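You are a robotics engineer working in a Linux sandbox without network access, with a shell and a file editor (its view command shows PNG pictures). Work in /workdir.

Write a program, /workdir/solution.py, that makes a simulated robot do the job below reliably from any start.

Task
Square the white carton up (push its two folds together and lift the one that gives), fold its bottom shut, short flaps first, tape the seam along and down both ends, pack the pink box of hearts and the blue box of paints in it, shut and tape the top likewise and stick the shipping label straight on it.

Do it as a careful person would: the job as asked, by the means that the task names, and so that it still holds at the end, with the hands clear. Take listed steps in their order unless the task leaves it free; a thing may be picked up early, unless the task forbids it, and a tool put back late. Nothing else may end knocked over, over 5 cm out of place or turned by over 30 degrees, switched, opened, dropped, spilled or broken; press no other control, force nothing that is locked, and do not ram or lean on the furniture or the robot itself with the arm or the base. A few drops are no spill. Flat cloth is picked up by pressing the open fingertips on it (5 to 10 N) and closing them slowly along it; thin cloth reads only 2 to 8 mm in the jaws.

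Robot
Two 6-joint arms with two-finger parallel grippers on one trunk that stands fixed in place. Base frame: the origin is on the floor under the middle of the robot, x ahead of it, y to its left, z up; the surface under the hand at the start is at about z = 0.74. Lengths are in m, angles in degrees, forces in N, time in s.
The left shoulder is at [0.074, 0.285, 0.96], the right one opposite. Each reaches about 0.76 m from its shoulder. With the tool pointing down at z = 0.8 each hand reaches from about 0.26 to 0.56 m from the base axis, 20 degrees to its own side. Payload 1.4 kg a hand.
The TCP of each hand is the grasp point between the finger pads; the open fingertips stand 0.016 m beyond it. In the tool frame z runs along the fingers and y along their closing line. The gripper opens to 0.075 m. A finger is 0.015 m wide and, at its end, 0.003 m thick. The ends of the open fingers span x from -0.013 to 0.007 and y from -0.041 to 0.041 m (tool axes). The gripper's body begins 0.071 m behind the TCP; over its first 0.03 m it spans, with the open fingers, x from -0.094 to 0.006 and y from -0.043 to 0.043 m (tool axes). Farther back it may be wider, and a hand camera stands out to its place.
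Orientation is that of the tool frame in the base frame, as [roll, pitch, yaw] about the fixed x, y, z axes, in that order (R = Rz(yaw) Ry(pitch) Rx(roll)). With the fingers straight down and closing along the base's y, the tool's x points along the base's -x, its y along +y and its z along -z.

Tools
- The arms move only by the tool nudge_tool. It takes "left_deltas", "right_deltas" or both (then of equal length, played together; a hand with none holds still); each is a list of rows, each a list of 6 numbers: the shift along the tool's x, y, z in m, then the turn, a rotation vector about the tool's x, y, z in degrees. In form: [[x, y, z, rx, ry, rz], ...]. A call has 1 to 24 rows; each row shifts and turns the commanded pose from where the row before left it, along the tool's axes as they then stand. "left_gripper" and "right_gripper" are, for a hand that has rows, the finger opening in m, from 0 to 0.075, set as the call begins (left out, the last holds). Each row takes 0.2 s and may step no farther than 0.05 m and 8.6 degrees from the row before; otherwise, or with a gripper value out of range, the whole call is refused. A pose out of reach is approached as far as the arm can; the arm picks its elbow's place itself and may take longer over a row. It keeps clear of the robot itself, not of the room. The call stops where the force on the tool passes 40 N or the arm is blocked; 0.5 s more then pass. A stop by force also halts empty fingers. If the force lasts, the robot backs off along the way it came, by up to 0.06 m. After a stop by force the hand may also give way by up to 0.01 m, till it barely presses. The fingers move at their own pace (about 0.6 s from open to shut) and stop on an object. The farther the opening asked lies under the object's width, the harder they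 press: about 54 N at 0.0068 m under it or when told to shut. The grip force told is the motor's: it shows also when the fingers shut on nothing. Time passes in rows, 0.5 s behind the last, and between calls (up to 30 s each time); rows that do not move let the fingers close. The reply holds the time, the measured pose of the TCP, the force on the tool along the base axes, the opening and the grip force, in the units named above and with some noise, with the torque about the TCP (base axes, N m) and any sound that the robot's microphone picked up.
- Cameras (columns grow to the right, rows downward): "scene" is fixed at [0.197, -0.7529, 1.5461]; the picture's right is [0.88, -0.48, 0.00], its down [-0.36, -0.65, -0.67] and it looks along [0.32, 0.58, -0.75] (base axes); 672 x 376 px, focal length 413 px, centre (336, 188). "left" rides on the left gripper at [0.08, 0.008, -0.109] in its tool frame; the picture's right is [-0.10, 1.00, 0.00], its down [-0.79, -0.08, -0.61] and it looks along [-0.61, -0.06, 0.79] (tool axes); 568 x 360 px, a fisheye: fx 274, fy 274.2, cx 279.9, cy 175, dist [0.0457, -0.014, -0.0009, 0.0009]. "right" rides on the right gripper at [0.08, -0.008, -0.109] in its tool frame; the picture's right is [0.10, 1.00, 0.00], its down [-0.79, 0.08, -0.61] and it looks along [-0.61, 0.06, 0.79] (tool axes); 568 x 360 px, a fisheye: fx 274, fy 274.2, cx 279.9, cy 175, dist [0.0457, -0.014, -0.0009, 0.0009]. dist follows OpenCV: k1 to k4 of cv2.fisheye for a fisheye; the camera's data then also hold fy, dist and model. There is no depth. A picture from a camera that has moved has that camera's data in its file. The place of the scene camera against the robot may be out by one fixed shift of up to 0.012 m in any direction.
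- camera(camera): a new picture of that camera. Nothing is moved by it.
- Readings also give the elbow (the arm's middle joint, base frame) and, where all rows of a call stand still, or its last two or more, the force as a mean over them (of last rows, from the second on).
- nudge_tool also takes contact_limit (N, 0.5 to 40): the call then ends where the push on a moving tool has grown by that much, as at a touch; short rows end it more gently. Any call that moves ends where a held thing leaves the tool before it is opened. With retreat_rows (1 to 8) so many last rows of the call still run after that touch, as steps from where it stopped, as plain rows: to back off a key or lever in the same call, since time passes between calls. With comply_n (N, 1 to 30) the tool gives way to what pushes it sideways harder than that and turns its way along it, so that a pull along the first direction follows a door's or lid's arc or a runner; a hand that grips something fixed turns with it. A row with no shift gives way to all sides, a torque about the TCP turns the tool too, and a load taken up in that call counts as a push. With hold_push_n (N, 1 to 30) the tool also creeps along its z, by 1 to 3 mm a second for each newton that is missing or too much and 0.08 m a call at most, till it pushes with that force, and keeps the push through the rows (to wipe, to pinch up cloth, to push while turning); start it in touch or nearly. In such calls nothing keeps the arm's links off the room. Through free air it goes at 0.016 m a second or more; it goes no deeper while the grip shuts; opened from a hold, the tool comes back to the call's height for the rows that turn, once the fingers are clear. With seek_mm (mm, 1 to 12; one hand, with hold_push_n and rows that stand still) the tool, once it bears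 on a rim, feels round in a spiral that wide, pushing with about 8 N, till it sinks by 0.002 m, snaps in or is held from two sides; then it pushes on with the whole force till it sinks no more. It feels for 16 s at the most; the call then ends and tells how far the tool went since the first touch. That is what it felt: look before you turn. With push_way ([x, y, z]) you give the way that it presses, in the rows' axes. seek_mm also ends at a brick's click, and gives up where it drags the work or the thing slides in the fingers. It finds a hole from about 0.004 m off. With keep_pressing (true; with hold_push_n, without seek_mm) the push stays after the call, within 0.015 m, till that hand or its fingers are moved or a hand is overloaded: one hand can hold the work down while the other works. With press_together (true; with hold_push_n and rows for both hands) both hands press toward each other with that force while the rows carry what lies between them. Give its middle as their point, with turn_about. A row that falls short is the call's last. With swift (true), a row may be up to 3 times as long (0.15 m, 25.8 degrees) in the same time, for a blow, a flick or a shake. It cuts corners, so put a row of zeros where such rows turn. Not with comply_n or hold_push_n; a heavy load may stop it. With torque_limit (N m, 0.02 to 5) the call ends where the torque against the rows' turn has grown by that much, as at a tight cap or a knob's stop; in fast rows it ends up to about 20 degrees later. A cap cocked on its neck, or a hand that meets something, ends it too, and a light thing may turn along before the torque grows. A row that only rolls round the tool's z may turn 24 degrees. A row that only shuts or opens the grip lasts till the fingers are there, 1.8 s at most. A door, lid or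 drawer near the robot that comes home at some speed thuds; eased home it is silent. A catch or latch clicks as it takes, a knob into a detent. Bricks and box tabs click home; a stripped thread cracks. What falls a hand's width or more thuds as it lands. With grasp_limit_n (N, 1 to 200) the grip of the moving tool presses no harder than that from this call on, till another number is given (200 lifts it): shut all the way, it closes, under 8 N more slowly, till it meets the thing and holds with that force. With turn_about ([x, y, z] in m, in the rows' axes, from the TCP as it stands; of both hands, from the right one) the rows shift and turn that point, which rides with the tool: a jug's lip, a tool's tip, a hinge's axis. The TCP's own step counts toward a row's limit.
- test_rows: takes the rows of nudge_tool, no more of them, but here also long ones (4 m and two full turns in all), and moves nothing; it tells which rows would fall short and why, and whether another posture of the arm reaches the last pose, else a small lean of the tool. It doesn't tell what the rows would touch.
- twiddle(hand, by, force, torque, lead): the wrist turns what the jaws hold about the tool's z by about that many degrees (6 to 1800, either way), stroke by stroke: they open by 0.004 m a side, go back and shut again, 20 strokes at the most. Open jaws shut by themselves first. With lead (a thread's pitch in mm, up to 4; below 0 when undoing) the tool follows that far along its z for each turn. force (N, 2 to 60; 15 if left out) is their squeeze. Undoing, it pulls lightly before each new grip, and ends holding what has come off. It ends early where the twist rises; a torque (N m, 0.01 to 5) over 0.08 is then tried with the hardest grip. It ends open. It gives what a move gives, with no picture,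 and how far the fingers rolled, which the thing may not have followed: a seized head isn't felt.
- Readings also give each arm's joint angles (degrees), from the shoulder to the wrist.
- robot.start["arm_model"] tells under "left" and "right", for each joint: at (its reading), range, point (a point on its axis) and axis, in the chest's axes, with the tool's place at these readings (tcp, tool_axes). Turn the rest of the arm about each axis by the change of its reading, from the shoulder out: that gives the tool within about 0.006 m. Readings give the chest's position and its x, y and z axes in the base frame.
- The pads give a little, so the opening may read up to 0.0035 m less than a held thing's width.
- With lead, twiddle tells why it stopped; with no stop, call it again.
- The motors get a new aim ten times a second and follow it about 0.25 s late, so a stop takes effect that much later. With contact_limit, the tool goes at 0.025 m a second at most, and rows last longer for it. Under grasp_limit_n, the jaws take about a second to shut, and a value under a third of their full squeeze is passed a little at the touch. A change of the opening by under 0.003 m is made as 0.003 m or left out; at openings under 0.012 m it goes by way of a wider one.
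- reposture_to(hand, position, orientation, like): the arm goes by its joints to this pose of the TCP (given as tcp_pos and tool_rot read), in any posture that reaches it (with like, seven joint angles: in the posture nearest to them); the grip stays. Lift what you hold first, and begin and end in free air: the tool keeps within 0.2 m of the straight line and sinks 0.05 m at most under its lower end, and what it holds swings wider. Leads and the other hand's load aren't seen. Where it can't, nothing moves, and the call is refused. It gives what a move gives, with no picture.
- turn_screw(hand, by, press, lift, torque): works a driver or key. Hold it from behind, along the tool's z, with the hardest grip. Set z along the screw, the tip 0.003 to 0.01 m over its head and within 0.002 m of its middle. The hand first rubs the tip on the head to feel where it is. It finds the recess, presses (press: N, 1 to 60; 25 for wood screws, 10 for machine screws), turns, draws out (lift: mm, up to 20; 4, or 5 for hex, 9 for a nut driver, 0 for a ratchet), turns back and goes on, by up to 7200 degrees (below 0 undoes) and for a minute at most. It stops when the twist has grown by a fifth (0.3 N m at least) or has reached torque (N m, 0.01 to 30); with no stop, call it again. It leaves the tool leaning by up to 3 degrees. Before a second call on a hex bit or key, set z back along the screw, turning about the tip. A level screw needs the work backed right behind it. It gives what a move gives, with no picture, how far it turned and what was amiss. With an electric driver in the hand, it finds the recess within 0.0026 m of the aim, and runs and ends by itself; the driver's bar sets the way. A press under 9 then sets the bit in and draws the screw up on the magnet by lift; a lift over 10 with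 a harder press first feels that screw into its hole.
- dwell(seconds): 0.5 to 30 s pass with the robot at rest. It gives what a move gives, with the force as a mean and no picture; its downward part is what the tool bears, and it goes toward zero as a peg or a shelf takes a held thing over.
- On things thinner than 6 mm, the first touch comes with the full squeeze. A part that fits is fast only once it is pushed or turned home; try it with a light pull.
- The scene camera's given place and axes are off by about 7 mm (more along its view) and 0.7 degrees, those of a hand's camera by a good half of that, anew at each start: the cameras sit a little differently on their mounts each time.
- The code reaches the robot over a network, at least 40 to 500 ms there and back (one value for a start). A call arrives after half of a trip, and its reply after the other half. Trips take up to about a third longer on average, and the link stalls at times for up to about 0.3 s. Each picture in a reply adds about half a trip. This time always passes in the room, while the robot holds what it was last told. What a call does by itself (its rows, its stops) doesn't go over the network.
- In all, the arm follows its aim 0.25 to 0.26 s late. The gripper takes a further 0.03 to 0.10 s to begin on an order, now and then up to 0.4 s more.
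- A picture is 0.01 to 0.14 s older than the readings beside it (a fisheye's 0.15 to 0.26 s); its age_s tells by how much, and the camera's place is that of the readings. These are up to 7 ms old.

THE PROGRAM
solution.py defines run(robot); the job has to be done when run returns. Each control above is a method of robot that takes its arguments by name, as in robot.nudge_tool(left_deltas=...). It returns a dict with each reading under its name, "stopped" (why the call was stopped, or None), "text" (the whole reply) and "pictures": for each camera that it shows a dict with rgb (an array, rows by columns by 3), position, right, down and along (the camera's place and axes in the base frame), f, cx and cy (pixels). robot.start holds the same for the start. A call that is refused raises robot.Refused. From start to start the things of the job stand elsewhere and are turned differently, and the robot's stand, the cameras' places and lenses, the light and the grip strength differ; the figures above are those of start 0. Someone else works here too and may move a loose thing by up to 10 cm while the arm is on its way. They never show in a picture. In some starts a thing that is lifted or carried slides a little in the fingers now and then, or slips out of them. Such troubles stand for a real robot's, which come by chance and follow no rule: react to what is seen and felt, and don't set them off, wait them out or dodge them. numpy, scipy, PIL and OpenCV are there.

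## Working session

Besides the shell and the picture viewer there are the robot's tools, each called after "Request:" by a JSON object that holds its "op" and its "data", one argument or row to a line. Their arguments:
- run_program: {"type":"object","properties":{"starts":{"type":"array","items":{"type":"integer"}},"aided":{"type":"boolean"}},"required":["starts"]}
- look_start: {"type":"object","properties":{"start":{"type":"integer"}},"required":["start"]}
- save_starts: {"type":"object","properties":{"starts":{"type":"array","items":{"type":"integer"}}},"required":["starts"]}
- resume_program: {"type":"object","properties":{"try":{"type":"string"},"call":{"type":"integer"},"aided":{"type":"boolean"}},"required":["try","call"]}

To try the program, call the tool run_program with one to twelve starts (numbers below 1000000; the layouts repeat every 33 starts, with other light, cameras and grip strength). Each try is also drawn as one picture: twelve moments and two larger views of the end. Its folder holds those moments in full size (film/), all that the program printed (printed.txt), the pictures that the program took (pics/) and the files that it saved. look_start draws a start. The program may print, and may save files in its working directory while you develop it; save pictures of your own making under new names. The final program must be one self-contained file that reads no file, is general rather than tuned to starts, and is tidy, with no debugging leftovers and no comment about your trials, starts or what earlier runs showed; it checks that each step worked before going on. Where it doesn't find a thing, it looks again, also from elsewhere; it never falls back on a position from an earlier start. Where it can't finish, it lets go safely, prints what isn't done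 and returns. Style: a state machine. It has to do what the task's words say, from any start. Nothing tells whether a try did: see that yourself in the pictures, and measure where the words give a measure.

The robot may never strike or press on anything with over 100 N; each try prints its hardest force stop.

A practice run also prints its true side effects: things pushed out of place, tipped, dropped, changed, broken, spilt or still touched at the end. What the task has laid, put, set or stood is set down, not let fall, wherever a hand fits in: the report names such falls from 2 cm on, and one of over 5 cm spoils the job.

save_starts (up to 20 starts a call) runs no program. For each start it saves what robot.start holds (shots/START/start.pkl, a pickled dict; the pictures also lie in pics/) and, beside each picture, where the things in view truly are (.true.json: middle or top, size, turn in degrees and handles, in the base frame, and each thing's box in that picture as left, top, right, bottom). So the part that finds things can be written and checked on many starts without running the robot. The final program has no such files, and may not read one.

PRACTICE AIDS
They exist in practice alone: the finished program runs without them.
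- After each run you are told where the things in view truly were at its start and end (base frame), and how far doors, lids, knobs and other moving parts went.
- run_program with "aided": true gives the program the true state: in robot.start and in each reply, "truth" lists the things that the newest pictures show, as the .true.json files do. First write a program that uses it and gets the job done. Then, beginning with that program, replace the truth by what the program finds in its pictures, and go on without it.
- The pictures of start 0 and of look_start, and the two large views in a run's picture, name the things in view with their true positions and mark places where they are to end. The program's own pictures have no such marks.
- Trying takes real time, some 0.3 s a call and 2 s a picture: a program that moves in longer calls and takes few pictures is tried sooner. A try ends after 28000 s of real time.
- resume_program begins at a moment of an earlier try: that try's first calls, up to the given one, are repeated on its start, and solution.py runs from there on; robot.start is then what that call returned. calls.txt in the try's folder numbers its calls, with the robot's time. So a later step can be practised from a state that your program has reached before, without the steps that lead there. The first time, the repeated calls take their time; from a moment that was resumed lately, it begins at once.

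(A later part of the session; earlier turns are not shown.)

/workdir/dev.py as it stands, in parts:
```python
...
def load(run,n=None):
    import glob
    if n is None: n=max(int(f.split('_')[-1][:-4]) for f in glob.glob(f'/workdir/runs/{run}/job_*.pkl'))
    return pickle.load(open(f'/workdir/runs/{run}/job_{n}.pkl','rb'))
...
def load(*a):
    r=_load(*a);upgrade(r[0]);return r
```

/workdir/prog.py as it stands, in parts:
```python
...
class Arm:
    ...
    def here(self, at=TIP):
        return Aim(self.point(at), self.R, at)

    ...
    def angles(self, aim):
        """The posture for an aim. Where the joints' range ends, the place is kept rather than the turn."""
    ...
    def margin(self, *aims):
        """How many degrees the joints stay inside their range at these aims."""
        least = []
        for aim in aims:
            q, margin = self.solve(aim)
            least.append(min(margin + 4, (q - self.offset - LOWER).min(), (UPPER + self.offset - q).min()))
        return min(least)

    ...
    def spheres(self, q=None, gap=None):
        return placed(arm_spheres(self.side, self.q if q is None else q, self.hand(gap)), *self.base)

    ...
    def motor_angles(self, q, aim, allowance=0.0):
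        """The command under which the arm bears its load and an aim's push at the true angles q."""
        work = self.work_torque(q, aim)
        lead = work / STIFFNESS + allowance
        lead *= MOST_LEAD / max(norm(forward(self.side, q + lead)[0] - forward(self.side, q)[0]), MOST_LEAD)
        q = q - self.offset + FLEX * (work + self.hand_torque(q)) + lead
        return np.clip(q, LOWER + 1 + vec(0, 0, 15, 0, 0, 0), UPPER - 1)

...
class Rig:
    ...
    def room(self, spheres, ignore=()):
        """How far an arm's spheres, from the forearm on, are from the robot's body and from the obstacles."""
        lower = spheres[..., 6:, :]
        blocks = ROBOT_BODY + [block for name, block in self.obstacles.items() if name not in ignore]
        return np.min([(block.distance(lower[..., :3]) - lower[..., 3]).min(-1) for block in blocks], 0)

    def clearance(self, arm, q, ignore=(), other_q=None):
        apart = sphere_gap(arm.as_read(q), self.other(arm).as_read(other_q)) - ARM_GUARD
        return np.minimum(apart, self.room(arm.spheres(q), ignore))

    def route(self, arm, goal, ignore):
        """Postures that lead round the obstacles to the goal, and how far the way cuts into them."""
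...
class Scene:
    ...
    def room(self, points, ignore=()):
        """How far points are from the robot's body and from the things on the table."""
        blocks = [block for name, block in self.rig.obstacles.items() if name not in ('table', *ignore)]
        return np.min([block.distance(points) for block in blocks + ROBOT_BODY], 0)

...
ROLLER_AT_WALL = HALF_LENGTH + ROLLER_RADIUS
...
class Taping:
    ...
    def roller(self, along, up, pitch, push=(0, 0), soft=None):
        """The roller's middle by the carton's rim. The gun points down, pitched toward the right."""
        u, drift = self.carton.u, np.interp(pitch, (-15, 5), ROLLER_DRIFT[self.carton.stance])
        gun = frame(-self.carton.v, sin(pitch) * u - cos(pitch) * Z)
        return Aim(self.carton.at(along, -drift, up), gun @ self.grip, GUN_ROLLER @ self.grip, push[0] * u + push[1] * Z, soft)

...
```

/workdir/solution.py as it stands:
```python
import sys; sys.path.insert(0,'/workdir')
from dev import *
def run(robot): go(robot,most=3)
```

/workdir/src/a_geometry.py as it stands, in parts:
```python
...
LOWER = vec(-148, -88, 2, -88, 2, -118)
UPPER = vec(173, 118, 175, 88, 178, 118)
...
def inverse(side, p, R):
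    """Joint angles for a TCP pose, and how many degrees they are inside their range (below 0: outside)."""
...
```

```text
Tape at the bottom, on the right wall, the seam and the left wall: [0.059 0.199 0.058] m
Tape at the top, on the right wall, the seam and the left wall: [0.08  0.199 0.08 ] m
The label is turned by 1 degrees and lies 0.001 m from its goal.
The job is done.

start 93: the program ran to its end; ended at 1394 s after 671 calls; force stops 0; side effects: none; picture: runs/111_start93/film.png
truly, at the start (base frame, m): white carton middle [0.36, -0.219, 0.742], turned -16.0 degrees; pink box of hearts middle [0.299, 0.035, 0.76], turned 25.0 degrees; white carton inside top [0.348, -0.262, 0.813], turned -16.0 degrees; blue box of paints middle [0.331, 0.193, 0.757], turned 0.0 degrees; shipping label middle [0.583, 0.055, 0.815], turned -103.0 degrees; white carton left wall middle [0.331, -0.211, 0.748], turned to 2.0 degrees (shut 90.0, open 0.0); white carton left bottom flap middle [0.308, -0.29, 0.748], turned to 0.0 degrees (shut 90.0, open 0.0); white carton front bottom flap middle [0.336, -0.302, 0.742], turned to 0.0 degrees (shut 90.0, open 0.0); white carton left top flap middle [0.354, -0.132, 0.748], turned to 0.0 degrees (shut 90.0, open 0.0); white carton front top flap middle [0.384, -0.136, 0.742], turned to 0.0 degrees (shut 90.0, open 0.0); white carton back wall middle [0.495, -0.258, 0.751], turned to 178.0 degrees (shut 90.0, open 0.0); white carton back bottom flap middle [0.471, -0.341, 0.751], turned to 0.0 degrees (shut 90.0, open 0.0); white carton back top flap middle [0.518, -0.175, 0.751], turned to 0.0 degrees (shut 90.0, open 0.0); red tape gun middle [0.407, -0.492, 0.769], turned -13.0 degrees; label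 feeder middle [0.615, 0.048, 0.777], turned -103.0 degrees; carton leaflet middle [0.748, -0.257, 0.873], turned -91.0 degrees
truly, at the end (base frame, m): white carton middle [0.512, -0.083, 0.792], turned -89.0 degrees; white carton inside top [0.44, -0.084, 0.748], turned -89.0 degrees; shipping label middle [0.41, -0.084, 0.845], turned -178.0 degrees; white carton right top flap middle [0.441, -0.15, 0.839], turned to 89.8 degrees (shut 90.0, open 0.0); white carton right wall middle [0.442, -0.186, 0.792], turned to 89.9 degrees (shut 90.0, open 0.0); red tape gun middle [0.403, -0.494, 0.769], turned -13.0 degrees; white carton back top flap middle [0.404, -0.085, 0.843], turned to 90.1 degrees (shut 90.0, open 0.0); white carton front top flap middle [0.476, -0.083, 0.843], turned to 90.1 degrees (shut 90.0, open 0.0); white carton back wall middle [0.368, -0.086, 0.792], turned to 90.1 degrees (shut 90.0, open 0.0); white carton left top flap middle [0.439, -0.018, 0.839], turned to 89.8 degrees (shut 90.0, open 0.0); white carton left wall middle [0.438, 0.018, 0.792], turned to 89.9 degrees (shut 90.0, open 0.0); carton leaflet middle [0.748, -0.257, 0.873], turned -91.0 degrees; label feeder middle [0.615, 0.048, 0.777], turned -103.0 degrees
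truly, parts that move: white carton left wall turns from 90 (shut) to 0 (open) degrees: 2 at the start, 2 to 135 on the way, 89.9 at the end; white carton left bottom flap turns from 90 (shut) to 0 (open) degrees: 0 at the start, 0 to 125.4 on the way, 89.7 at the end; white carton front bottom flap turns from 90 (shut) to 0 (open) degrees: 0 at the start, -0.3 to 90.3 on the way, 90.1 at the end; white carton left top flap turns from 90 (shut) to 0 (open) degrees: 0 at the start, -0.8 to 102.9 on the way, 89.8 at the end; white carton front top flap turns from 90 (shut) to 0 (open) degrees: 0 at the start, -1.2 to 90.3 on the way, 90.1 at the end; white carton back wall turns from 90 (shut) to 0 (open) degrees: 178 at the start, 45 to 178 on the way, 90.1 at the end; white carton back bottom flap turns from 90 (shut) to 0 (open) degrees: 0 at the start, -0.5 to 90.3 on the way, 90 at the end; white carton back top flap turns from 90 (shut) to 0 (open) degrees: 0 at the start, -0.4 to 90.3 on the way, 90.1 at the end
Tape at the bottom, on the right wall, the seam and the left wall: [0.061 0.199 0.058] m
Tape at the top, on the right wall, the seam and the left wall: [0.08  0.199 0.08 ] m
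The label is turned by 0 degrees and lies 0.003 m from its goal.
The job is done.

start 94: the program ran to its end; ended at 1667 s after 712 calls; force stops 0; side effects: none; picture: runs/111_start94/film.png
truly, at the start (base frame, m): white carton middle [0.389, -0.192, 0.742], turned -82.0 degrees; pink box of hearts middle [0.501, 0.006, 0.76], turned -82.0 degrees; white carton inside top [0.345, -0.198, 0.813], turned -82.0 degrees; blue box of paints middle [0.44, 0.117, 0.757], turned -1.0 degrees; shipping label middle [0.673, 0.068, 0.815], turned -99.0 degrees; white carton front bottom flap middle [0.304, -0.204, 0.742], turned to 0.0 degrees (shut 90.0, open 0.0); white carton left bottom flap middle [0.304, -0.173, 0.748], turned to 0.0 degrees (shut 90.0, open 0.0); white carton back bottom flap middle [0.323, -0.342, 0.751], turned to 0.0 degrees (shut 90.0, open 0.0); white carton left wall middle [0.385, -0.162, 0.748], turned to 2.0 degrees (shut 90.0, open 0.0); white carton back wall middle [0.409, -0.33, 0.751], turned to 178.0 degrees (shut 90.0, open 0.0); white carton right bottom flap middle [0.331, -0.372, 0.744], turned to -0.0 degrees (shut 90.0, open 0.0); white carton right wall middle [0.413, -0.36, 0.744], turned to 2.0 degrees (shut 90.0, open 0.0); white carton left top flap middle [0.467, -0.151, 0.748], turned to 0.0 degrees (shut 90.0, open 0.0); white carton front top flap middle [0.475, -0.18, 0.742], turned to 0.0 degrees (shut 90.0, open 0.0); white carton back top flap middle [0.494, -0.319, 0.751], turned to 0.0 degrees (shut 90.0, open 0.0); red tape gun middle [0.536, -0.519, 0.769], turned 8.0 degrees
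truly, at the end (base frame, m): white carton middle [0.52, -0.086, 0.792], turned -88.0 degrees; shipping label middle [0.413, -0.085, 0.845], turned -178.0 degrees; white carton right top flap middle [0.45, -0.154, 0.839], turned to 89.8 degrees (shut 90.0, open 0.0); white carton right wall middle [0.45, -0.189, 0.792], turned to 89.9 degrees (shut 90.0, open 0.0); white carton back top flap middle [0.412, -0.088, 0.843], turned to 90.1 degrees (shut 90.0, open 0.0); white carton back wall middle [0.376, -0.089, 0.792], turned to 90.1 degrees (shut 90.0, open 0.0); white carton front top flap middle [0.484, -0.087, 0.843], turned to 90.0 degrees (shut 90.0, open 0.0); red tape gun middle [0.539, -0.52, 0.769], turned 7.0 degrees; white carton left top flap middle [0.446, -0.021, 0.839], turned to 89.8 degrees (shut 90.0, open 0.0); white carton left wall middle [0.445, 0.014, 0.792], turned to 89.9 degrees (shut 90.0, open 0.0)
truly, parts that move: white carton front bottom flap turns from 90 (shut) to 0 (open) degrees: 0 at the start, -5.9 to 90.3 on the way, 90 at the end; white carton left bottom flap turns from 90 (shut) to 0 (open) degrees: 0 at the start, 0 to 112.5 on the way, 89.7 at the end; white carton back bottom flap turns from 90 (shut) to 0 (open) degrees: 0 at the start, -1.5 to 90.3 on the way, 90 at the end; white carton left wall turns from 90 (shut) to 0 (open) degrees: 2 at the start, 2 to 135 on the way, 89.9 at the end; white carton back wall turns from 90 (shut) to 0 (open) degrees: 178 at the start, 45 to 178 on the way, 90.1 at the end; white carton right bottom flap turns from 90 (shut) to 0 (open) degrees: -0 at the start, -0.6 to 123.8 on the way, 89.7 at the end; white carton right wall turns from 90 (shut) to 0 (open) degrees: 2 at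 the start, 2 to 135 on the way, 89.9 at the end; white carton left top flap turns from 90 (shut) to 0 (open) degrees: 0 at the start, -0.6 to 102.8 on the way, 89.8 at the end
take_gun: the gun slipped out of the hand
Tape at the bottom, on the right wall, the seam and the left wall: [0.061 0.199 0.059] m
Tape at the top, on the right wall, the seam and the left wall: [0.08  0.016 0.08 ] m
Tape at the top, on the right wall, the seam and the left wall: [0.08  0.199 0.08 ] m
The label is turned by -1 degrees and lies 0.004 m from its goal.
The job is done.

start 95: the program ran to its end; ended at 1274 s after 622 calls; force stops 0; side effects: none; picture: runs/111_start95/film.png
truly, at the start (base frame, m): white carton middle [0.472, -0.16, 0.742], turned -83.0 degrees; pink box of hearts middle [0.403, 0.091, 0.76], turned -93.0 degrees; white carton inside top [0.428, -0.166, 0.813], turned -83.0 degrees; blue box of paints middle [0.451, 0.206, 0.757], turned -84.0 degrees; shipping label middle [0.652, 0.104, 0.815], turned -94.0 degrees; white carton left bottom flap middle [0.386, -0.141, 0.748], turned to 0.0 degrees (shut 90.0, open 0.0); white carton front bottom flap middle [0.386, -0.171, 0.742], turned to 0.0 degrees (shut 90.0, open 0.0); white carton left wall middle [0.468, -0.13, 0.748], turned to 2.0 degrees (shut 90.0, open 0.0); white carton back bottom flap middle [0.405, -0.31, 0.751], turned to 0.0 degrees (shut 90.0, open 0.0); white carton back wall middle [0.49, -0.299, 0.751], turned to 178.0 degrees (shut 90.0, open 0.0); white carton left top flap middle [0.55, -0.12, 0.748], turned to 0.0 degrees (shut 90.0, open 0.0); white carton front top flap middle [0.558, -0.149, 0.742], turned to 0.0 degrees (shut 90.0, open 0.0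); white carton back top flap middle [0.576, -0.288, 0.751], turned to 0.0 degrees (shut 90.0, open 0.0); red tape gun middle [0.489, -0.467, 0.769], turned 12.0 degrees
truly, at the end (base frame, m): white carton middle [0.523, -0.076, 0.792], turned -85.0 degrees; shipping label middle [0.421, -0.084, 0.845], turned -175.0 degrees; white carton right top flap middle [0.457, -0.148, 0.839], turned to 89.8 degrees (shut 90.0, open 0.0); white carton right wall middle [0.46, -0.184, 0.792], turned to 89.8 degrees (shut 90.0, open 0.0); red tape gun middle [0.488, -0.47, 0.769], turned 12.0 degrees; white carton back top flap middle [0.416, -0.086, 0.843], turned to 90.2 degrees (shut 90.0, open 0.0); white carton back wall middle [0.38, -0.089, 0.792], turned to 90.2 degrees (shut 90.0, open 0.0); white carton front top flap middle [0.488, -0.079, 0.843], turned to 90.0 degrees (shut 90.0, open 0.0); white carton left top flap middle [0.446, -0.016, 0.839], turned to 89.8 degrees (shut 90.0, open 0.0); white carton left wall middle [0.443, 0.019, 0.792], turned to 89.8 degrees (shut 90.0, open 0.0); label feeder middle [0.685, 0.102, 0.777], turned -94.0 degrees
truly, parts that move: white carton left bottom flap turns from 90 (shut) to 0 (open) degrees: 0 at the start, 0 to 121.2 on the way, 89.7 at the end; white carton front bottom flap turns from 90 (shut) to 0 (open) degrees: 0 at the start, -0.3 to 90.3 on the way, 90 at the end; white carton left wall turns from 90 (shut) to 0 (open) degrees: 2 at the start, 2 to 135 on the way, 89.8 at the end; white carton back bottom flap turns from 90 (shut) to 0 (open) degrees: 0 at the start, -0.7 to 90.3 on the way, 90 at the end; white carton back wall turns from 90 (shut) to 0 (open) degrees: 178 at the start, 45 to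 178 on the way, 90.2 at the end; white carton left top flap turns from 90 (shut) to 0 (open) degrees: 0 at the start, -1.9 to 102.8 on the way, 89.8 at the end; white carton front top flap turns from 90 (shut) to 0 (open) degrees: 0 at the start, -0.9 to 90.3 on the way, 90 at the end; white carton back top flap turns from 90 (shut) to 0 (open) degrees: 0 at the start, -0.1 to 90.3 on the way, 90.2 at the end
Tape at the bottom, on the right wall, the seam and the left wall: [0.062 0.199 0.058] m
Tape at the top, on the right wall, the seam and the left wall: [0.08  0.199 0.08 ] m
The label is turned by 0 degrees and lies 0.002 m from its goal.
The job is done.

start 96: the program ran to its end; ended at 1520 s after 650 calls; force stops 0; side effects: none; picture: runs/111_start96/film.png
truly, at the start (base frame, m): white carton middle [0.463, -0.136, 0.742], turned -62.0 degrees; pink box of hearts middle [0.379, 0.114, 0.76], turned -175.0 degrees; white carton inside top [0.424, -0.157, 0.813], turned -62.0 degrees; blue box of paints middle [0.398, 0.296, 0.757], turned -29.0 degrees; shipping label middle [0.583, 0.171, 0.815], turned -66.0 degrees; white carton left bottom flap middle [0.376, -0.148, 0.748], turned to 0.0 degrees (shut 90.0, open 0.0); white carton front bottom flap middle [0.387, -0.177, 0.742], turned to 0.0 degrees (shut 90.0, open 0.0); white carton left wall middle [0.449, -0.109, 0.748], turned to 2.0 degrees (shut 90.0, open 0.0); white carton left top flap middle [0.521, -0.07, 0.748], turned to 0.0 degrees (shut 90.0, open 0.0); white carton front top flap middle [0.539, -0.094, 0.742], turned to 0.0 degrees (shut 90.0, open 0.0); white carton back bottom flap middle [0.454, -0.3, 0.751], turned to 0.0 degrees (shut 90.0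, open 0.0); white carton back wall middle [0.53, -0.258, 0.751], turned to 178.0 degrees (shut 90.0, open 0.0); label feeder middle [0.613, 0.184, 0.777], turned -66.0 degrees; white carton back top flap middle [0.606, -0.217, 0.751], turned to 0.0 degrees (shut 90.0, open 0.0)
truly, at the end (base frame, m): white carton middle [0.523, -0.076, 0.792], turned -88.0 degrees; shipping label middle [0.419, -0.081, 0.845], turned -177.0 degrees; white carton right top flap middle [0.453, -0.148, 0.839], turned to 89.8 degrees (shut 90.0, open 0.0); white carton right wall middle [0.455, -0.183, 0.792], turned to 87.5 degrees (shut 90.0, open 0.0); white carton back top flap middle [0.415, -0.086, 0.843], turned to 90.1 degrees (shut 90.0, open 0.0); red tape gun middle [0.525, -0.461, 0.769], turned 27.0 degrees; white carton back wall middle [0.38, -0.087, 0.792], turned to 92.5 degrees (shut 90.0, open 0.0); white carton front top flap middle [0.487, -0.077, 0.843], turned to 90.1 degrees (shut 90.0, open 0.0); label feeder middle [0.613, 0.184, 0.777], turned -66.0 degrees; white carton left top flap middle [0.45, -0.015, 0.839], turned to 89.8 degrees (shut 90.0, open 0.0); white carton left wall middle [0.447, 0.02, 0.792], turned to 87.5 degrees (shut 90.0, open 0.0)
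truly, parts that move: white carton left bottom flap turns from 90 (shut) to 0 (open) degrees: 0 at the start, 0 to 126.1 on the way, 89.7 at the end; white carton front bottom flap turns from 90 (shut) to 0 (open) degrees: 0 at the start, -2.7 to 90.3 on the way, 90 at the end; white carton left wall turns from 90 (shut) to 0 (open) degrees: 2 at the start, 2 to 135 on the way, 87.5 at the end; white carton left top flap turns from 90 (shut) to 0 (open) degrees: 0 at the start, -1.2 to 102.8 on the way, 89.8 at the end; white carton front top flap turns from 90 (shut) to 0 (open) degrees: 0 at the start, -0.1 to 90.3 on the way, 90.1 at the end; white carton back bottom flap turns from 90 (shut) to 0 (open) degrees: 0 at the start, -1.4 to 90.3 on the way, 90 at the end; white carton back wall turns from 90 (shut) to 0 (open) degrees: 178 at the start, 45 to 178 on the way, 92.5 at the end; white carton back top flap turns from 90 (shut) to 0 (open) degrees: 0 at the start, -0.6 to 90.3 on the way, 90.1 at the end
Tape at the bottom, on the right wall, the seam and the left wall: [0.061 0.199 0.058] m
Tape at the top, on the right wall, the seam and the left wall: [0.08  0.199 0.08 ] m
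The label is turned by 2 degrees and lies 0.002 m from its goal.
The job is done.

start 97: the program ran to its end; ended at 1407 s after 682 calls; force stops 0; side effects: none; picture: runs/111_start97/film.png
truly, at the start (base frame, m): pink box of hearts middle [0.348, 0.038, 0.76], turned 85.0 degrees; white carton inside top [0.408, -0.122, 0.813], turned -139.0 degrees; blue box of paints middle [0.344, 0.169, 0.757], turned -160.0 degrees; shipping label middle [0.561, 0.106, 0.815], turned -121.0 degrees; white carton back bottom flap middle [0.275, -0.183, 0.751], turned to 0.0 degrees (shut 90.0, open 0.0); white carton left bottom flap middle [0.406, -0.073, 0.748], turned to 0.0 degrees (shut 90.0, open 0.0); white carton front bottom flap middle [0.38, -0.09, 0.742], turned to 0.0 degrees (shut 90.0, open 0.0); white carton right bottom flap middle [0.255, -0.206, 0.744], turned to -0.0 degrees (shut 90.0, open 0.0); white carton back wall middle [0.333, -0.248, 0.751], turned to 178.0 degrees (shut 90.0, open 0.0); white carton right wall middle [0.31, -0.268, 0.744], turned to 2.0 degrees (shut 90.0, open 0.0); white carton left wall middle [0.46, -0.135, 0.748], turned to 2.0 degrees (shut 90.0, open 0.0); white carton back top flap middle [0.39, -0.312, 0.751], turned to 0.0 degrees (shut 90.0, open 0.0); label feeder middle [0.589, 0.089, 0.777], turned -121.0 degrees; white carton right top flap middle [0.364, -0.329, 0.744], turned to -0.0 degrees (shut 90.0, open 0.0); white carton front top flap middle [0.495, -0.22, 0.742], turned to 0.0 degrees (shut 90.0, open 0.0); white carton left top flap middle [0.515, -0.197, 0.748], turned to 0.0 degrees (shut 90.0, open 0.0)
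truly, at the end (base frame, m): white carton middle [0.515, -0.07, 0.792], turned -87.0 degrees; shipping label middle [0.414, -0.077, 0.845], turned -177.0 degrees; white carton right top flap middle [0.447, -0.142, 0.839], turned to 89.8 degrees (shut 90.0, open 0.0); white carton right wall middle [0.449, -0.177, 0.792], turned to 89.0 degrees (shut 90.0, open 0.0); white carton back top flap middle [0.408, -0.079, 0.843], turned to 90.1 degrees (shut 90.0, open 0.0); red tape gun middle [0.408, -0.571, 0.769], turned 29.0 degrees; white carton back wall middle [0.372, -0.08, 0.792], turned to 91.0 degrees (shut 90.0, open 0.0); white carton front top flap middle [0.48, -0.072, 0.843], turned to 90.1 degrees (shut 90.0, open 0.0); white carton left wall middle [0.438, 0.026, 0.792], turned to 89.0 degrees (shut 90.0, open 0.0); white carton left top flap middle [0.441, -0.009, 0.839], turned to 89.8 degrees (shut 90.0, open 0.0); label feeder middle [0.589, 0.089, 0.777], turned -121.0 degrees; carton leaflet middle [0.734, -0.4, 0.873], turned -99.0 degrees; white carton left bottom flap middle [0.441, -0.009, 0.745], turned to 89.7 degrees (shut 90.0, open 0.0)
truly, parts that move: white carton back bottom flap turns from 90 (shut) to 0 (open) degrees: 0 at the start, -1.5 to 90.3 on the way, 90 at the end; white carton left bottom flap turns from 90 (shut) to 0 (open) degrees: 0 at the start, 0 to 127.1 on the way, 89.7 at the end; white carton front bottom flap turns from 90 (shut) to 0 (open) degrees: 0 at the start, -1.7 to 90.3 on the way, 90 at the end; white carton right bottom flap turns from 90 (shut) to 0 (open) degrees: -0 at the start, -0.2 to 121.4 on the way, 89.7 at the end; white carton back wall turns from 90 (shut) to 0 (open) degrees: 178 at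 the start, 45 to 178 on the way, 91 at the end; white carton right wall turns from 90 (shut) to 0 (open) degrees: 2 at the start, 2 to 135.1 on the way, 89 at the end; white carton left wall turns from 90 (shut) to 0 (open) degrees: 2 at the start, 2 to 135.1 on the way, 89 at the end; white carton back top flap turns from 90 (shut) to 0 (open) degrees: 0 at the start, -1.1 to 90.3 on the way, 90.1 at the end
Tape at the bottom, on the right wall, the seam and the left wall: [0.059 0.199 0.056] m
Tape at the top, on the right wall, the seam and the left wall: [0.08  0.199 0.08 ] m
The label is turned by -1 degrees and lies 0.003 m from its goal.
The job is done.

start 98: the program ran to its end; ended at 1330 s after 592 calls; force stops 0; side effects: none; picture: runs/111_start98/film.png
truly, at the start (base frame, m): pink box of hearts middle [0.449, -0.008, 0.76], turned 86.0 degrees; white carton inside top [0.434, -0.17, 0.813], turned -90.0 degrees; blue box of paints middle [0.47, 0.155, 0.757], turned 164.0 degrees; shipping label middle [0.637, 0.07, 0.815], turned -90.0 degrees; white carton left bottom flap middle [0.397, -0.14, 0.748], turned to 0.0 degrees (shut 90.0, open 0.0); white carton front bottom flap middle [0.393, -0.17, 0.742], turned to 0.0 degrees (shut 90.0, open 0.0); white carton back bottom flap middle [0.393, -0.31, 0.751], turned to 0.0 degrees (shut 90.0, open 0.0); white carton left wall middle [0.479, -0.14, 0.748], turned to 2.0 degrees (shut 90.0, open 0.0); white carton back wall middle [0.479, -0.31, 0.751], turned to 178.0 degrees (shut 90.0, open 0.0); white carton left top flap middle [0.561, -0.14, 0.748], turned to 0.0 degrees (shut 90.0, open 0.0); white carton front top flap middle [0.565, -0.17, 0.742], turned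 to 0.0 degrees (shut 90.0, open 0.0); white carton back top flap middle [0.565, -0.31, 0.751], turned to 0.0 degrees (shut 90.0, open 0.0); label feeder middle [0.67, 0.07, 0.777], turned -90.0 degrees
truly, at the end (base frame, m): white carton middle [0.528, -0.077, 0.792], turned -87.0 degrees; shipping label middle [0.429, -0.083, 0.845], turned -177.0 degrees; white carton right top flap middle [0.459, -0.148, 0.839], turned to 89.8 degrees (shut 90.0, open 0.0); white carton right wall middle [0.461, -0.183, 0.792], turned to 89.1 degrees (shut 90.0, open 0.0); white carton back top flap middle [0.42, -0.085, 0.843], turned to 90.2 degrees (shut 90.0, open 0.0); white carton back wall middle [0.385, -0.086, 0.792], turned to 90.9 degrees (shut 90.0, open 0.0); white carton front top flap middle [0.492, -0.079, 0.843], turned to 90.1 degrees (shut 90.0, open 0.0); red tape gun middle [0.511, -0.556, 0.769], turned 10.0 degrees; white carton left top flap middle [0.453, -0.016, 0.839], turned to 89.8 degrees (shut 90.0, open 0.0); white carton left wall middle [0.451, 0.02, 0.792], turned to 89.1 degrees (shut 90.0, open 0.0)
truly, parts that move: white carton left bottom flap turns from 90 (shut) to 0 (open) degrees: 0 at the start, 0 to 123.2 on the way, 89.7 at the end; white carton front bottom flap turns from 90 (shut) to 0 (open) degrees: 0 at the start, 0 to 90.3 on the way, 90 at the end; white carton back bottom flap turns from 90 (shut) to 0 (open) degrees: 0 at the start, 0 to 90.3 on the way, 90 at the end; white carton left wall turns from 90 (shut) to 0 (open) degrees: 2 at the start, 2 to 135 on the way, 89.1 at the end; white carton back wall turns from 90 (shut) to 0 (open) degrees: 178 at the start, 45 to 178 on the way, 90.9 at the end; white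 carton left top flap turns from 90 (shut) to 0 (open) degrees: 0 at the start, -1.2 to 102.9 on the way, 89.8 at the end; white carton front top flap turns from 90 (shut) to 0 (open) degrees: 0 at the start, -1.2 to 90.3 on the way, 90.1 at the end; white carton back top flap turns from 90 (shut) to 0 (open) degrees: 0 at the start, -0.1 to 90.3 on the way, 90.2 at the end
Tape at the bottom, on the right wall, the seam and the left wall: [0.058 0.199 0.059] m
Tape at the top, on the right wall, the seam and the left wall: [0.08  0.199 0.08 ] m
The label is turned by -1 degrees and lies 0.003 m from its goal.
The job is done.
```

```bash
cd /workdir && cat lg && grep -v "fit " runs/111_start88/log.txt | tail -60 | cut -c1-420
```

```text
#!/bin/bash
# log of the last run (or run $3), from call $1 to call $2
d=${3:-$(ls runs | tail -1)}; awk -v a=${1:-0} -v b=${2:-99999} '/^Traceback/{exit} {if($1 ~ /^#/) n=substr($1,2)+0; if($1=="==") n=substr($2,2)+0; if(n>=a && n<=b && $2!="pic") print}' runs/$d/log.txt | sed 's/^\(#[0-9]*\) [0-9]*s [a-z_<>]*\//\1 /; s/, /,/g' | cut -c1-${W:-175}
#313 588s press_long_flaps/press_long_flaps:2479 l e[-4 0 -1] 1d F[3 -1 -3] R7 g0 r e[2 -1 -2] 0d F[-3 0 -2] R7 g0 G37/32/40/22 BW=92 Bb=44 Fb=49 Lb=88 Rb=88 |377 -60 861 y-88 t90
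#314 590s press_long_flaps/press_long_flaps:2479 l e[-9 -7 4] 2d F[4 1 -5] R7 g0 L43/5 r e[6 4 2] 3d F[-4 -2 -3] R9 g0 G44/31/44/42 BW=92 Bb=55 Fb=58 Lb=88 Rb=88 |377 -60 861 y-88 t90
#315 591s press_long_flaps/press_long_flaps:2479 l e[6 7 -8] 2d F[1 -1 -6] R5 g0 r e[1 3 4] 1d F[-2 -1 -6] R8 g0 BW=92 Bb=74 Fb=89 Lb=90 Rb=90 Ft=3 |375 -60 861 y-88 t90
#316 593s press_long_flaps/press_long_flaps:2479 l e[4 -5 6] 2d F[0 1 -7] R8 g0 L56/4 r e[-1 6 5] 2d F[0 -1 -7] R10 g0 L43/5 BW=92 Bb=90 Fb=90 Lb=90 Rb=90 Ft=2 |375 -60 861 y-88 t90
#317 596s press_long_flaps/press_long_flaps:2480 l e[2 1 -1] 0d F[0 -1 0] R4 g0 r e[0 0 -1] 0d F[0 0 0] R6 g0 BW=92 Bb=46 Fb=49 Lb=88 Rb=88 Ft=2 |376 -60 861 y-88 t90
#318 pic scene measure/pictures:1596
#319 pic left measure/pictures:1596
#320 pic right measure/pictures:1596
== #320 596s close_carton
   leeway 2.47 slant 8 pitch 83 hold [-0.035 -0.007  0.003] [ 0.39 -0.29 -0.87]
== #320 596s take_gun
#321 608s take_gun/turn_round:1961 l e[-1 5 1] 1d F[1 -1 0] R2 g0 BW=92 Bb=46 Fb=49 Lb=88 Rb=88 Ft=2 |376 -60 861 y-88 t90
#323 617s hover/hover:1768 r e[0 1 -1] 1d F[0 0 0] R1 g59  |376 -60 861 y-88 t90
#324 pic scene find/pictures:1596
#325 pic right find/pictures:1596
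#326 620s seize/go:1747 r e[2 1 0] 0d F[0 0 0] R2 g59  |376 -60 861 y-88 t90
#327 621s seize/go:1747 r e[-1 4 -1] 1d F[0 -1 0] R1 g60  |376 -60 861 y-88 t90
#328 623s seize/go:1747 r e[2 -4 2] 1d F[0 0 -1] R2 g59  |376 -60 861 y-88 t90
#329 624s pick/seize:1775 r e[2 -4 3] 1d F[0 0 -1] R3 g22  |376 -60 861 y-88 t90
#330 626s seize/go:1747 r e[2 1 2] 0d F[0 0 -1] R5 g22 H[-61 18 13][31 0 0]  |376 -60 861 y-88 t90
#331 628s move_to/put:1791 r e[-2 2 -4] 1d F[0 0 2] R6 g22 H[-60 12 11][33 -7 -2] Rb=88 |376 -60 861 y-88 t90
#332 630s let_go/go:1747 r e[-2 2 -2] 1d F[0 0 1] R3 g22 H[-60 11 10][32 -8 -2] Rb=88 |376 -60 861 y-88 t90
#333 631s let_go/go:1747 r e[5 -2 1] 1d F[0 0 1] R5 g22 H[-59 12 12][33 -7 -1]  |376 -60 861 y-88 t90
#334 632s let_go/go:1747 r e[0 0 4] 0d F[0 0 -2] R5 g22 H[-61 11 10][31 -8 -3]  |376 -60 861 y-88 t90
#335 634s let_go/go:1747 r e[1 1 2] 0d F[0 0 -1] R4 g22  |376 -60 861 y-88 t90
#336 635s put/let_go:1788 r e[3 0 3] 0d F[0 -1 -1] R4 g60  |376 -60 861 y-88 t90
#337 637s put/go:1747 r e[5 -2 5] 0d F[0 -1 -3] R2 g60 Rb=88 |376 -60 861 y-88 t90
#338 pic scene find/pictures:1596
#339 pic right find/pictures:1596
== #339 637s take_gun
#340 641s take_gun/clasp:2490 r e[0 -1 1] 1d F[0 0 0] R2 g60 BW=92 Bb=46 Fb=49 Rb=88 Ft=2 |376 -60 861 y-88 t90
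#341 647s take_gun/clasp:2491 l e[-1 2 2] 0d F[1 -1 -1] R6 g74 BW=92 Bb=46 Fb=49 Lb=88 Rb=88 Ft=2 |376 -60 861 y-88 t90
#342 648s take_gun/clasp:2492 l e[-2 1 -4] 2d F[1 -1 0] R4 g74 BW=92 Bb=46 Fb=49 Lb=88 Rb=88 Ft=2 |376 -60 861 y-88 t90
#343 650s take_gun/clasp:2492 l e[1 1 1] 0d F[1 -1 -1] R4 g74 BW=92 Bb=46 Fb=49 Lb=88 Rb=88 Ft=2 |376 -60 861 y-88 t90
#344 651s take_gun/clasp:2493 l e[-1 2 1] 1d F[1 -1 -3] R5 g74 BW=92 Bb=58 Fb=59 Lb=88 Rb=88 |377 -60 861 y-88 t90
#345 653s take_gun/clasp:2495 l e[2 0 2] 1d F[0 -1 -7] R7 g61 L49/3 BW=92 Bb=70 Fb=74 Lb=89 Rb=89 |377 -60 861 y-88 t90
#346 654s take_gun/clasp:2495 l e[1 -1 1] 1d F[0 0 -9] R11 g43 L66/4 BW=92 Bb=90 Fb=90 Lb=90 Rb=90 |377 -60 861 y-88 t90
#347 656s take_gun/clasp:2496 l e[1 -1 5] 1d F[0 0 -12] R14 g43 L81/5 BW=92 Bb=90 Fb=90 Lb=90 Rb=90 |377 -60 861 y-88 t90
#348 657s take_gun/clasp:2496 l e[1 -1 4] 1d F[0 0 -13] R13 g43 L80/6 BW=92 Bb=90 Fb=90 Lb=90 Rb=90 |377 -60 861 y-88 t90
#349 662s hover/hover:1768 r e[1 2 -2] 1d F[0 0 3] R2 g60 BW=92 Bb=90 Fb=90 Lb=90 Rb=90 |377 -60 861 y-88 t90
#350 pic scene find/pictures:1596
#351 pic left find/pictures:1596
#352 pic right find/pictures:1596
#353 665s seize/go:1747 r e[1 2 -1] 0d F[-1 0 2] R1 g60 BW=92 Bb=90 Fb=90 Lb=90 Rb=90 |377 -60 861 y-88 t90
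#354 666s seize/go:1747 r e[-1 0 1] 0d F[0 0 1] R2 g60 BW=92 Bb=90 Fb=90 Lb=90 Rb=90 |377 -60 861 y-88 t90
#355 668s seize/go:1747 r e[1 0 1] 0d F[0 0 1] R4 g60 BW=92 Bb=90 Fb=90 Lb=90 Rb=90 |377 -60 861 y-88 t90
#356 669s pick/seize:1775 r e[1 0 1] 0d F[0 0 1] R3 g22 BW=92 Bb=90 Fb=90 Lb=90 Rb=90 |377 -60 861 y-88 t90
#357 671s seize/go:1747 r e[2 -3 4] 0d F[1 0 -1] R5 g22 H[60 -10 -7][-32 8 7] BW=92 Bb=90 Fb=90 Lb=90 Rb=90 |377 -60 861 y-88 t90
== #357 671s tape
#359 680s lay/up_right_wall:2564 r e[-11 1 -14] 3d F[5 3 -8] R3 g22 L60/10 H[48 -10 5][-45 8 17] BW=92 Bb=87 Fb=88 Lb=90 Rb=90 |377 -60 861 y-88 t90 >> ['stopped in row 9 (right hand): the arm was blocked; the commanded pose is now the measured one']
#360 683s lay/up_right_wall:2564 l e[3 -3 11] 1d F[0 0 2] R5 g44 L81/7 r e[-3 1 -2] 1d F[1 1 -5] R3 g22 L48/8 H[48 -10 4][-44 8 17] BW=92 Bb=87 Fb=88 Lb=90 Rb=90 |377 -60 861 y-88 t90 >> ['stopped in row 12 (right hand): the arm was blocked; the commanded pose is now the measured one']
!! SETBACK Setback stopped in row 12 (right hand): the arm was blocked; the commanded pose is now the measured one [('tape', 2899), ('lay', 2617), ('up_right_wall', 2564), ('travel', 676), ('move', 538), ('after_stop', 562), ('move', 538), ('after_stop', 565)]
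== #360 683s recover
#361 686s recover/draw_back:587 l e[-1 3 -1] 1d F[0 0 0] R3 g44 r e[0 0 -6] 1d F[0 0 -4] R2 g22 L51/7 H[48 -10 5][-44 8 17] BW=92 Bb=82 Fb=84 Lb=89 Rb=89 |378 -60 861 y-88 t90 >> ['stopped in row 6 (right hand): the arm was blocked; the commanded pose is now the measured one']
#362 688s recover/draw_back:587 l e[6 -7 8] 3d F[0 0 -1] R3 g44 r e[0 0 -7] 2d F[-3 0 -5] R3 g22 L70/9 H[48 -10 5][-44 8 17] BW=92 Bb=69 Fb=78 Lb=89 Rb=89 |378 -60 861 y-88 t90 >> ['stopped in row 4 (right hand): the arm was blocked; the commanded pose is now the measured one']
!! SETBACK Setback stopped in row 4 (right hand): the arm was blocked; the commanded pose is now the measured one [('recover', 2995), ('draw_back', 587), ('move', 538), ('after_stop', 562), ('move', 538), ('after_stop', 565)]
== #362 688s recover
#363 690s recover/draw_back:587 l e[2 -2 2] 1d F[0 0 0] R2 g44 r e[-1 -1 -5] 1d F[0 0 -4] R4 g22 L49/7 H[49 -9 5][-43 9 17] BW=92 Bb=65 Fb=77 Lb=89 Rb=89 |378 -60 861 y-88 t90 >> ['stopped in row 6 (right hand): the arm was blocked; the commanded pose is now the measured one']
#364 692s recover/draw_back:587 l e[3 -3 3] 1d F[0 0 1] R2 g44 r e[0 0 -11] 2d F[-8 0 -4] R4 g22 L53/8 H[48 -9 5][-44 8 17] BW=92 Bb=63 Fb=76 Lb=89 Rb=88 |378 -60 861 y-88 t90 >> ['stopped in row 4 (right hand): the arm was blocked; the commanded pose is now the measured one']
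!! SETBACK Setback stopped in row 4 (right hand): the arm was blocked; the commanded pose is now the measured one [('recover', 2995), ('draw_back', 587), ('move', 538), ('after_stop', 562), ('move', 538), ('after_stop', 565)]
```

```bash
cd /workdir && grep -n "SETBACK" -B8 runs/111_start88/log.txt | grep -v "fit " | head -30 | cut -c1-330
```

```text
46-#36 69s seize/go:1747 l e[-1 0 0] 0d F[0 0 0] R1 g75 BW=178 |319 -73 742 y-73 t0
47-#37 70s seize/go:1747 l e[5 -1 4] 1d F[0 0 -1] R4 g75 BW=178 |319 -73 742 y-73 t0
48-#38 73s pick/seize:1775 l e[8 -2 4] 2d F[0 0 -1] R2 g48 BW=178 |319 -73 742 y-73 t0
49-#39 74s seize/go:1747 l e[1 0 -2] 0d F[0 0 1] R3 g47 H[6 7 18] BW=178 |319 -73 742 y-73 t0
50-#40 78s shift/put:1791 l e[-3 1 -1] 0d F[0 -1 1] R3 g47 H[6 5 18] BW=178 |319 -73 742 y-73 t0
51-#41 80s let_go/go:1747 l e[-5 -1 -3] 1d F[0 0 3] R1 g47 H[7 6 18] BW=178 |319 -73 742 y-73 t0
52-#42 81s let_go/go:1747 l e[8 0 3] 1d F[0 0 -1] R2 g47 H[7 5 19] BW=178 |319 -73 742 y-73 t0
53-#43 82s let_go/go:1747 l e[3 1 7] 0d F[1 -1 6] R5 g47 H[6 6 19] BW=178 |319 -73 742 y-73 t0 >> ['stopped in row 3 (left hand): the force on the tool passed its limit at 40 N (the readings are from after the stop); the commanded pose is now the mea']
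54:!! SETBACK Setback stopped in row 3 (left hand): the force on the tool passed its limit at 40 N (the readings are from after the stop); the commanded pose is now the measured one [('clear_work_place', 2790), ('shift', 1886), ('put', 1792), ('let_go', 1785), ('go', 1747), ('move', 538), ('after_stop', 565)]
--
452-#353 665s seize/go:1747 r e[1 2 -1] 0d F[-1 0 2] R1 g60 BW=92 Bb=90 Fb=90 Lb=90 Rb=90 |377 -60 861 y-88 t90
453-#354 666s seize/go:1747 r e[-1 0 1] 0d F[0 0 1] R2 g60 BW=92 Bb=90 Fb=90 Lb=90 Rb=90 |377 -60 861 y-88 t90
454-#355 668s seize/go:1747 r e[1 0 1] 0d F[0 0 1] R4 g60 BW=92 Bb=90 Fb=90 Lb=90 Rb=90 |377 -60 861 y-88 t90
455-#356 669s pick/seize:1775 r e[1 0 1] 0d F[0 0 1] R3 g22 BW=92 Bb=90 Fb=90 Lb=90 Rb=90 |377 -60 861 y-88 t90
456-#357 671s seize/go:1747 r e[2 -3 4] 0d F[1 0 -1] R5 g22 H[60 -10 -7][-32 8 7] BW=92 Bb=90 Fb=90 Lb=90 Rb=90 |377 -60 861 y-88 t90
457-== #357 671s tape
458-#359 680s lay/up_right_wall:2564 r e[-11 1 -14] 3d F[5 3 -8] R3 g22 L60/10 H[48 -10 5][-45 8 17] BW=92 Bb=87 Fb=88 Lb=90 Rb=90 |377 -60 861 y-88 t90 >> ['stopped in row 9 (right hand): the arm was blocked; the commanded pose is now the measured one']
459-#360 683s lay/up_right_wall:2564 l e[3 -3 11] 1d F[0 0 2] R5 g44 L81/7 r e[-3 1 -2] 1d F[1 1 -5] R3 g22 L48/8 H[48 -10 4][-44 8 17] BW=92 Bb=87 Fb=88 Lb=90 Rb=90 |377 -60 861 y-88 t90 >> ['stopped in row 12 (right hand): the arm was blocked; the commanded pose is now the measured one']
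460:!! SETBACK Setback stopped in row 12 (right hand): the arm was blocked; the commanded pose is now the measured one [('tape', 2899), ('lay', 2617), ('up_right_wall', 2564), ('travel', 676), ('move', 538), ('after_stop', 562), ('move', 538), ('after_stop', 565)]
461-== #360 683s recover
462-#361 686s recover/draw_back:587 l e[-1 3 -1] 1d F[0 0 0] R3 g44 r e[0 0 -6] 1d F[0 0 -4] R2 g22 L51/7 H[48 -10 5][-44 8 17] BW=92 Bb=82 Fb=84 Lb=89 Rb=89 |378 -60 861 y-88 t90 >> ['stopped in row 6 (right hand): the arm was blocked; the commanded pose is now the measured one']
463-#362 688s recover/draw_back:587 l e[6 -7 8] 3d F[0 0 -1] R3 g44 r e[0 0 -7] 2d F[-3 0 -5] R3 g22 L70/9 H[48 -10 5][-44 8 17] BW=92 Bb=69 Fb=78 Lb=89 Rb=89 |378 -60 861 y-88 t90 >> ['stopped in row 4 (right hand): the arm was blocked; the commanded pose is now the measured one']
464:!! SETBACK Setback stopped in row 4 (right hand): the arm was blocked; the commanded pose is now the measured one [('recover', 2995), ('draw_back', 587), ('move', 538), ('after_stop', 562), ('move', 538), ('after_stop', 565)]
465-== #362 688s recover
466-#363 690s recover/draw_back:587 l e[2 -2 2] 1d F[0 0 0] R2 g44 r e[-1 -1 -5] 1d F[0 0 -4] R4 g22 L49/7 H[49 -9 5][-43 9 17] BW=92 Bb=65 Fb=77 Lb=89 Rb=89 |378 -60 861 y-88 t90 >> ['stopped in row 6 (right hand): the arm was blocked; the commanded pose is now the measured one']
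467-#364 692s recover/draw_back:587 l e[3 -3 3] 1d F[0 0 1] R2 g44 r e[0 0 -11] 2d F[-8 0 -4] R4 g22 L53/8 H[48 -9 5][-44 8 17] BW=92 Bb=63 Fb=76 Lb=89 Rb=88 |378 -60 861 y-88 t90 >> ['stopped in row 4 (right hand): the arm was blocked; the commanded pose is now the measured one']
468:!! SETBACK Setback stopped in row 4 (right hand): the arm was blocked; the commanded pose is now the measured one [('recover', 2995), ('draw_back', 587), ('move', 538), ('after_stop', 562), ('move', 538), ('after_stop', 565)]
```

```bash
cd /workdir && cat src/a_geometry.py | sed -n 1,200p | grep -n "LOWER\|UPPER\|def inverse" -A3 | head -70; cat > t60.py <<'E'
from dev import *
for n in (357,360,362,364):
    job,st,T=load('111_start88',n)
    a=job.right
    print(n,st,'q',a.q.round(1),'read',inverse(a.side,*a.reading)[0].round(1),'cmd',inverse(a.side,*a.command)[0].round(1),'p',a.p,'offset',a.offset.round(1))
    print('  angles(here)',a.angles(a.here()).round(1),'motor',a.motor_angles(a.angles(a.here()),a.here()).round(1), 'clear',job.rig.clearance(a,a.q), job.rig.room(a.spheres()))
print(LOWER,UPPER)
job,st,T=load('111_start88',357)
t=job.taping;g=t.roller(ROLLER_AT_WALL+0.055,-0.04,-15);a=job.right
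print('goal',a.angles(g).round(1),a.margin(g))
vias,lack=job.rig.route(a,a.angles(g),())
print([a.angles(v).round(1) for v in vias],lack)
E
python3 t60.py
```

```text
144:LOWER = vec(-148, -88, 2, -88, 2, -118)
145:UPPER = vec(173, 118, 175, 88, 178, 118)
146:UPPER_ARM, FOREARM, ELBOW_STEP, WRIST_LINK = 0.264, 0.245, 0.06, 0.074
147-WRIST_TO_TCP = vec(0.044, 0, 0.1663)
148-TIP = vec(-0.003, 0, 0.016)
149-OPEN = 0.075
--
173:    elbow = base + UPPER_ARM * pitched(q2)[1]
174-    knuckle = elbow + FOREARM * fore + ELBOW_STEP * fore_up
175-    wrist = knuckle + WRIST_LINK * link
176-    points = np.stack([base - 0.02 * out, base, elbow, knuckle, wrist, wrist], -2)
--
185:def inverse(side, p, R):
186-    """Joint angles for a TCP pose, and how many degrees they are inside their range (below 0: outside)."""
187-    wrist = p - R @ WRIST_TO_TCP - shoulder(side)
188-    bearing = azimuth(wrist)
--
196:    bend = np.arccos(np.clip((span ** 2 - UPPER_ARM ** 2 - fore ** 2) / (2 * UPPER_ARM * fore), -1, 1))
197:    q2 = np.degrees(np.arctan2(ahead, above) - np.arctan2(fore * np.sin(bend), UPPER_ARM + fore * np.cos(bend)))
198-    q3 = np.degrees(bend + np.arctan2(ELBOW_STEP, FOREARM))
199-    q = vec(-side * bearing, q2, q3, pitch - q2 - q3 + 90, 90 + side * yaw, -side * roll)
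200:    return q, min((q - LOWER).min(), (UPPER - q).min(), 500 * (UPPER_ARM + fore - span))
357 tape q [-49.9  23.1 113.2  40.4  98.9  65.3] read [-49.   22.6 112.7  34.5  98.8  68.4] cmd [-49.3  20.8 112.3  35.8  97.1  68.2] p [ 0.303 -0.543  0.818] offset [-0.8  0.3  0.4  6.  -0.1 -3.2]
  angles(here) [-49.9  23.1 113.2  40.4  98.9  65.3] motor [-49.   21.8 112.2  35.9  96.9  68.3] clear 0.04639831474429279 0.04639831474429279
360 recover q [ -5.1 -24.3 161.2 -53.5  87.6  15.3] read [ -4.3 -24.7 160.6 -60.9  87.7  18.5] cmd [ -4.3 -24.7 160.6 -60.9  87.7  18.5] p [ 0.441 -0.314  1.047] offset [-0.8  0.3  0.4  6.  -0.1 -3.2]
  angles(here) [ -5.1 -24.3 161.2 -53.5  87.6  15.3] motor [ -4.3 -25.8 159.1 -67.1  87.7  18.7] clear 0.03894125204188689 0.03894125204188689
362 recover q [ -4.9 -24.3 161.2 -51.9  88.   15.2] read [ -4.1 -24.7 160.6 -59.3  88.1  18.4] cmd [ -4.1 -24.7 160.6 -59.3  88.1  18.4] p [ 0.441 -0.313  1.04 ] offset [-0.8  0.3  0.4  6.  -0.1 -3.2]
  angles(here) [ -4.9 -24.3 161.2 -51.9  88.   15.2] motor [ -4.1 -25.8 159.2 -65.5  88.1  18.7] clear 0.03847784253736808 0.03847784253736808
364 None q [ -4.9 -23.7 161.5 -50.9  88.1  15.2] read [ -4.1 -24.2 160.9 -58.4  88.2  18.4] cmd [ -4.1 -24.2 160.9 -58.4  88.2  18.4] p [ 0.44  -0.314  1.03 ] offset [-0.8  0.3  0.4  6.  -0.1 -3.2]
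  angles(here) [ -4.9 -23.7 161.5 -50.9  88.1  15.2] motor [ -4.1 -25.2 159.5 -64.4  88.2  18.6] clear 0.03848266323310909 0.03848266323310909
[-148.  -88.    2.  -88.    2. -118.] [173. 118. 175.  88. 178. 118.]
goal [ -5.3 -23.8 161.  -54.5  87.2  15.2] 14.38690402348655
[] 0
```

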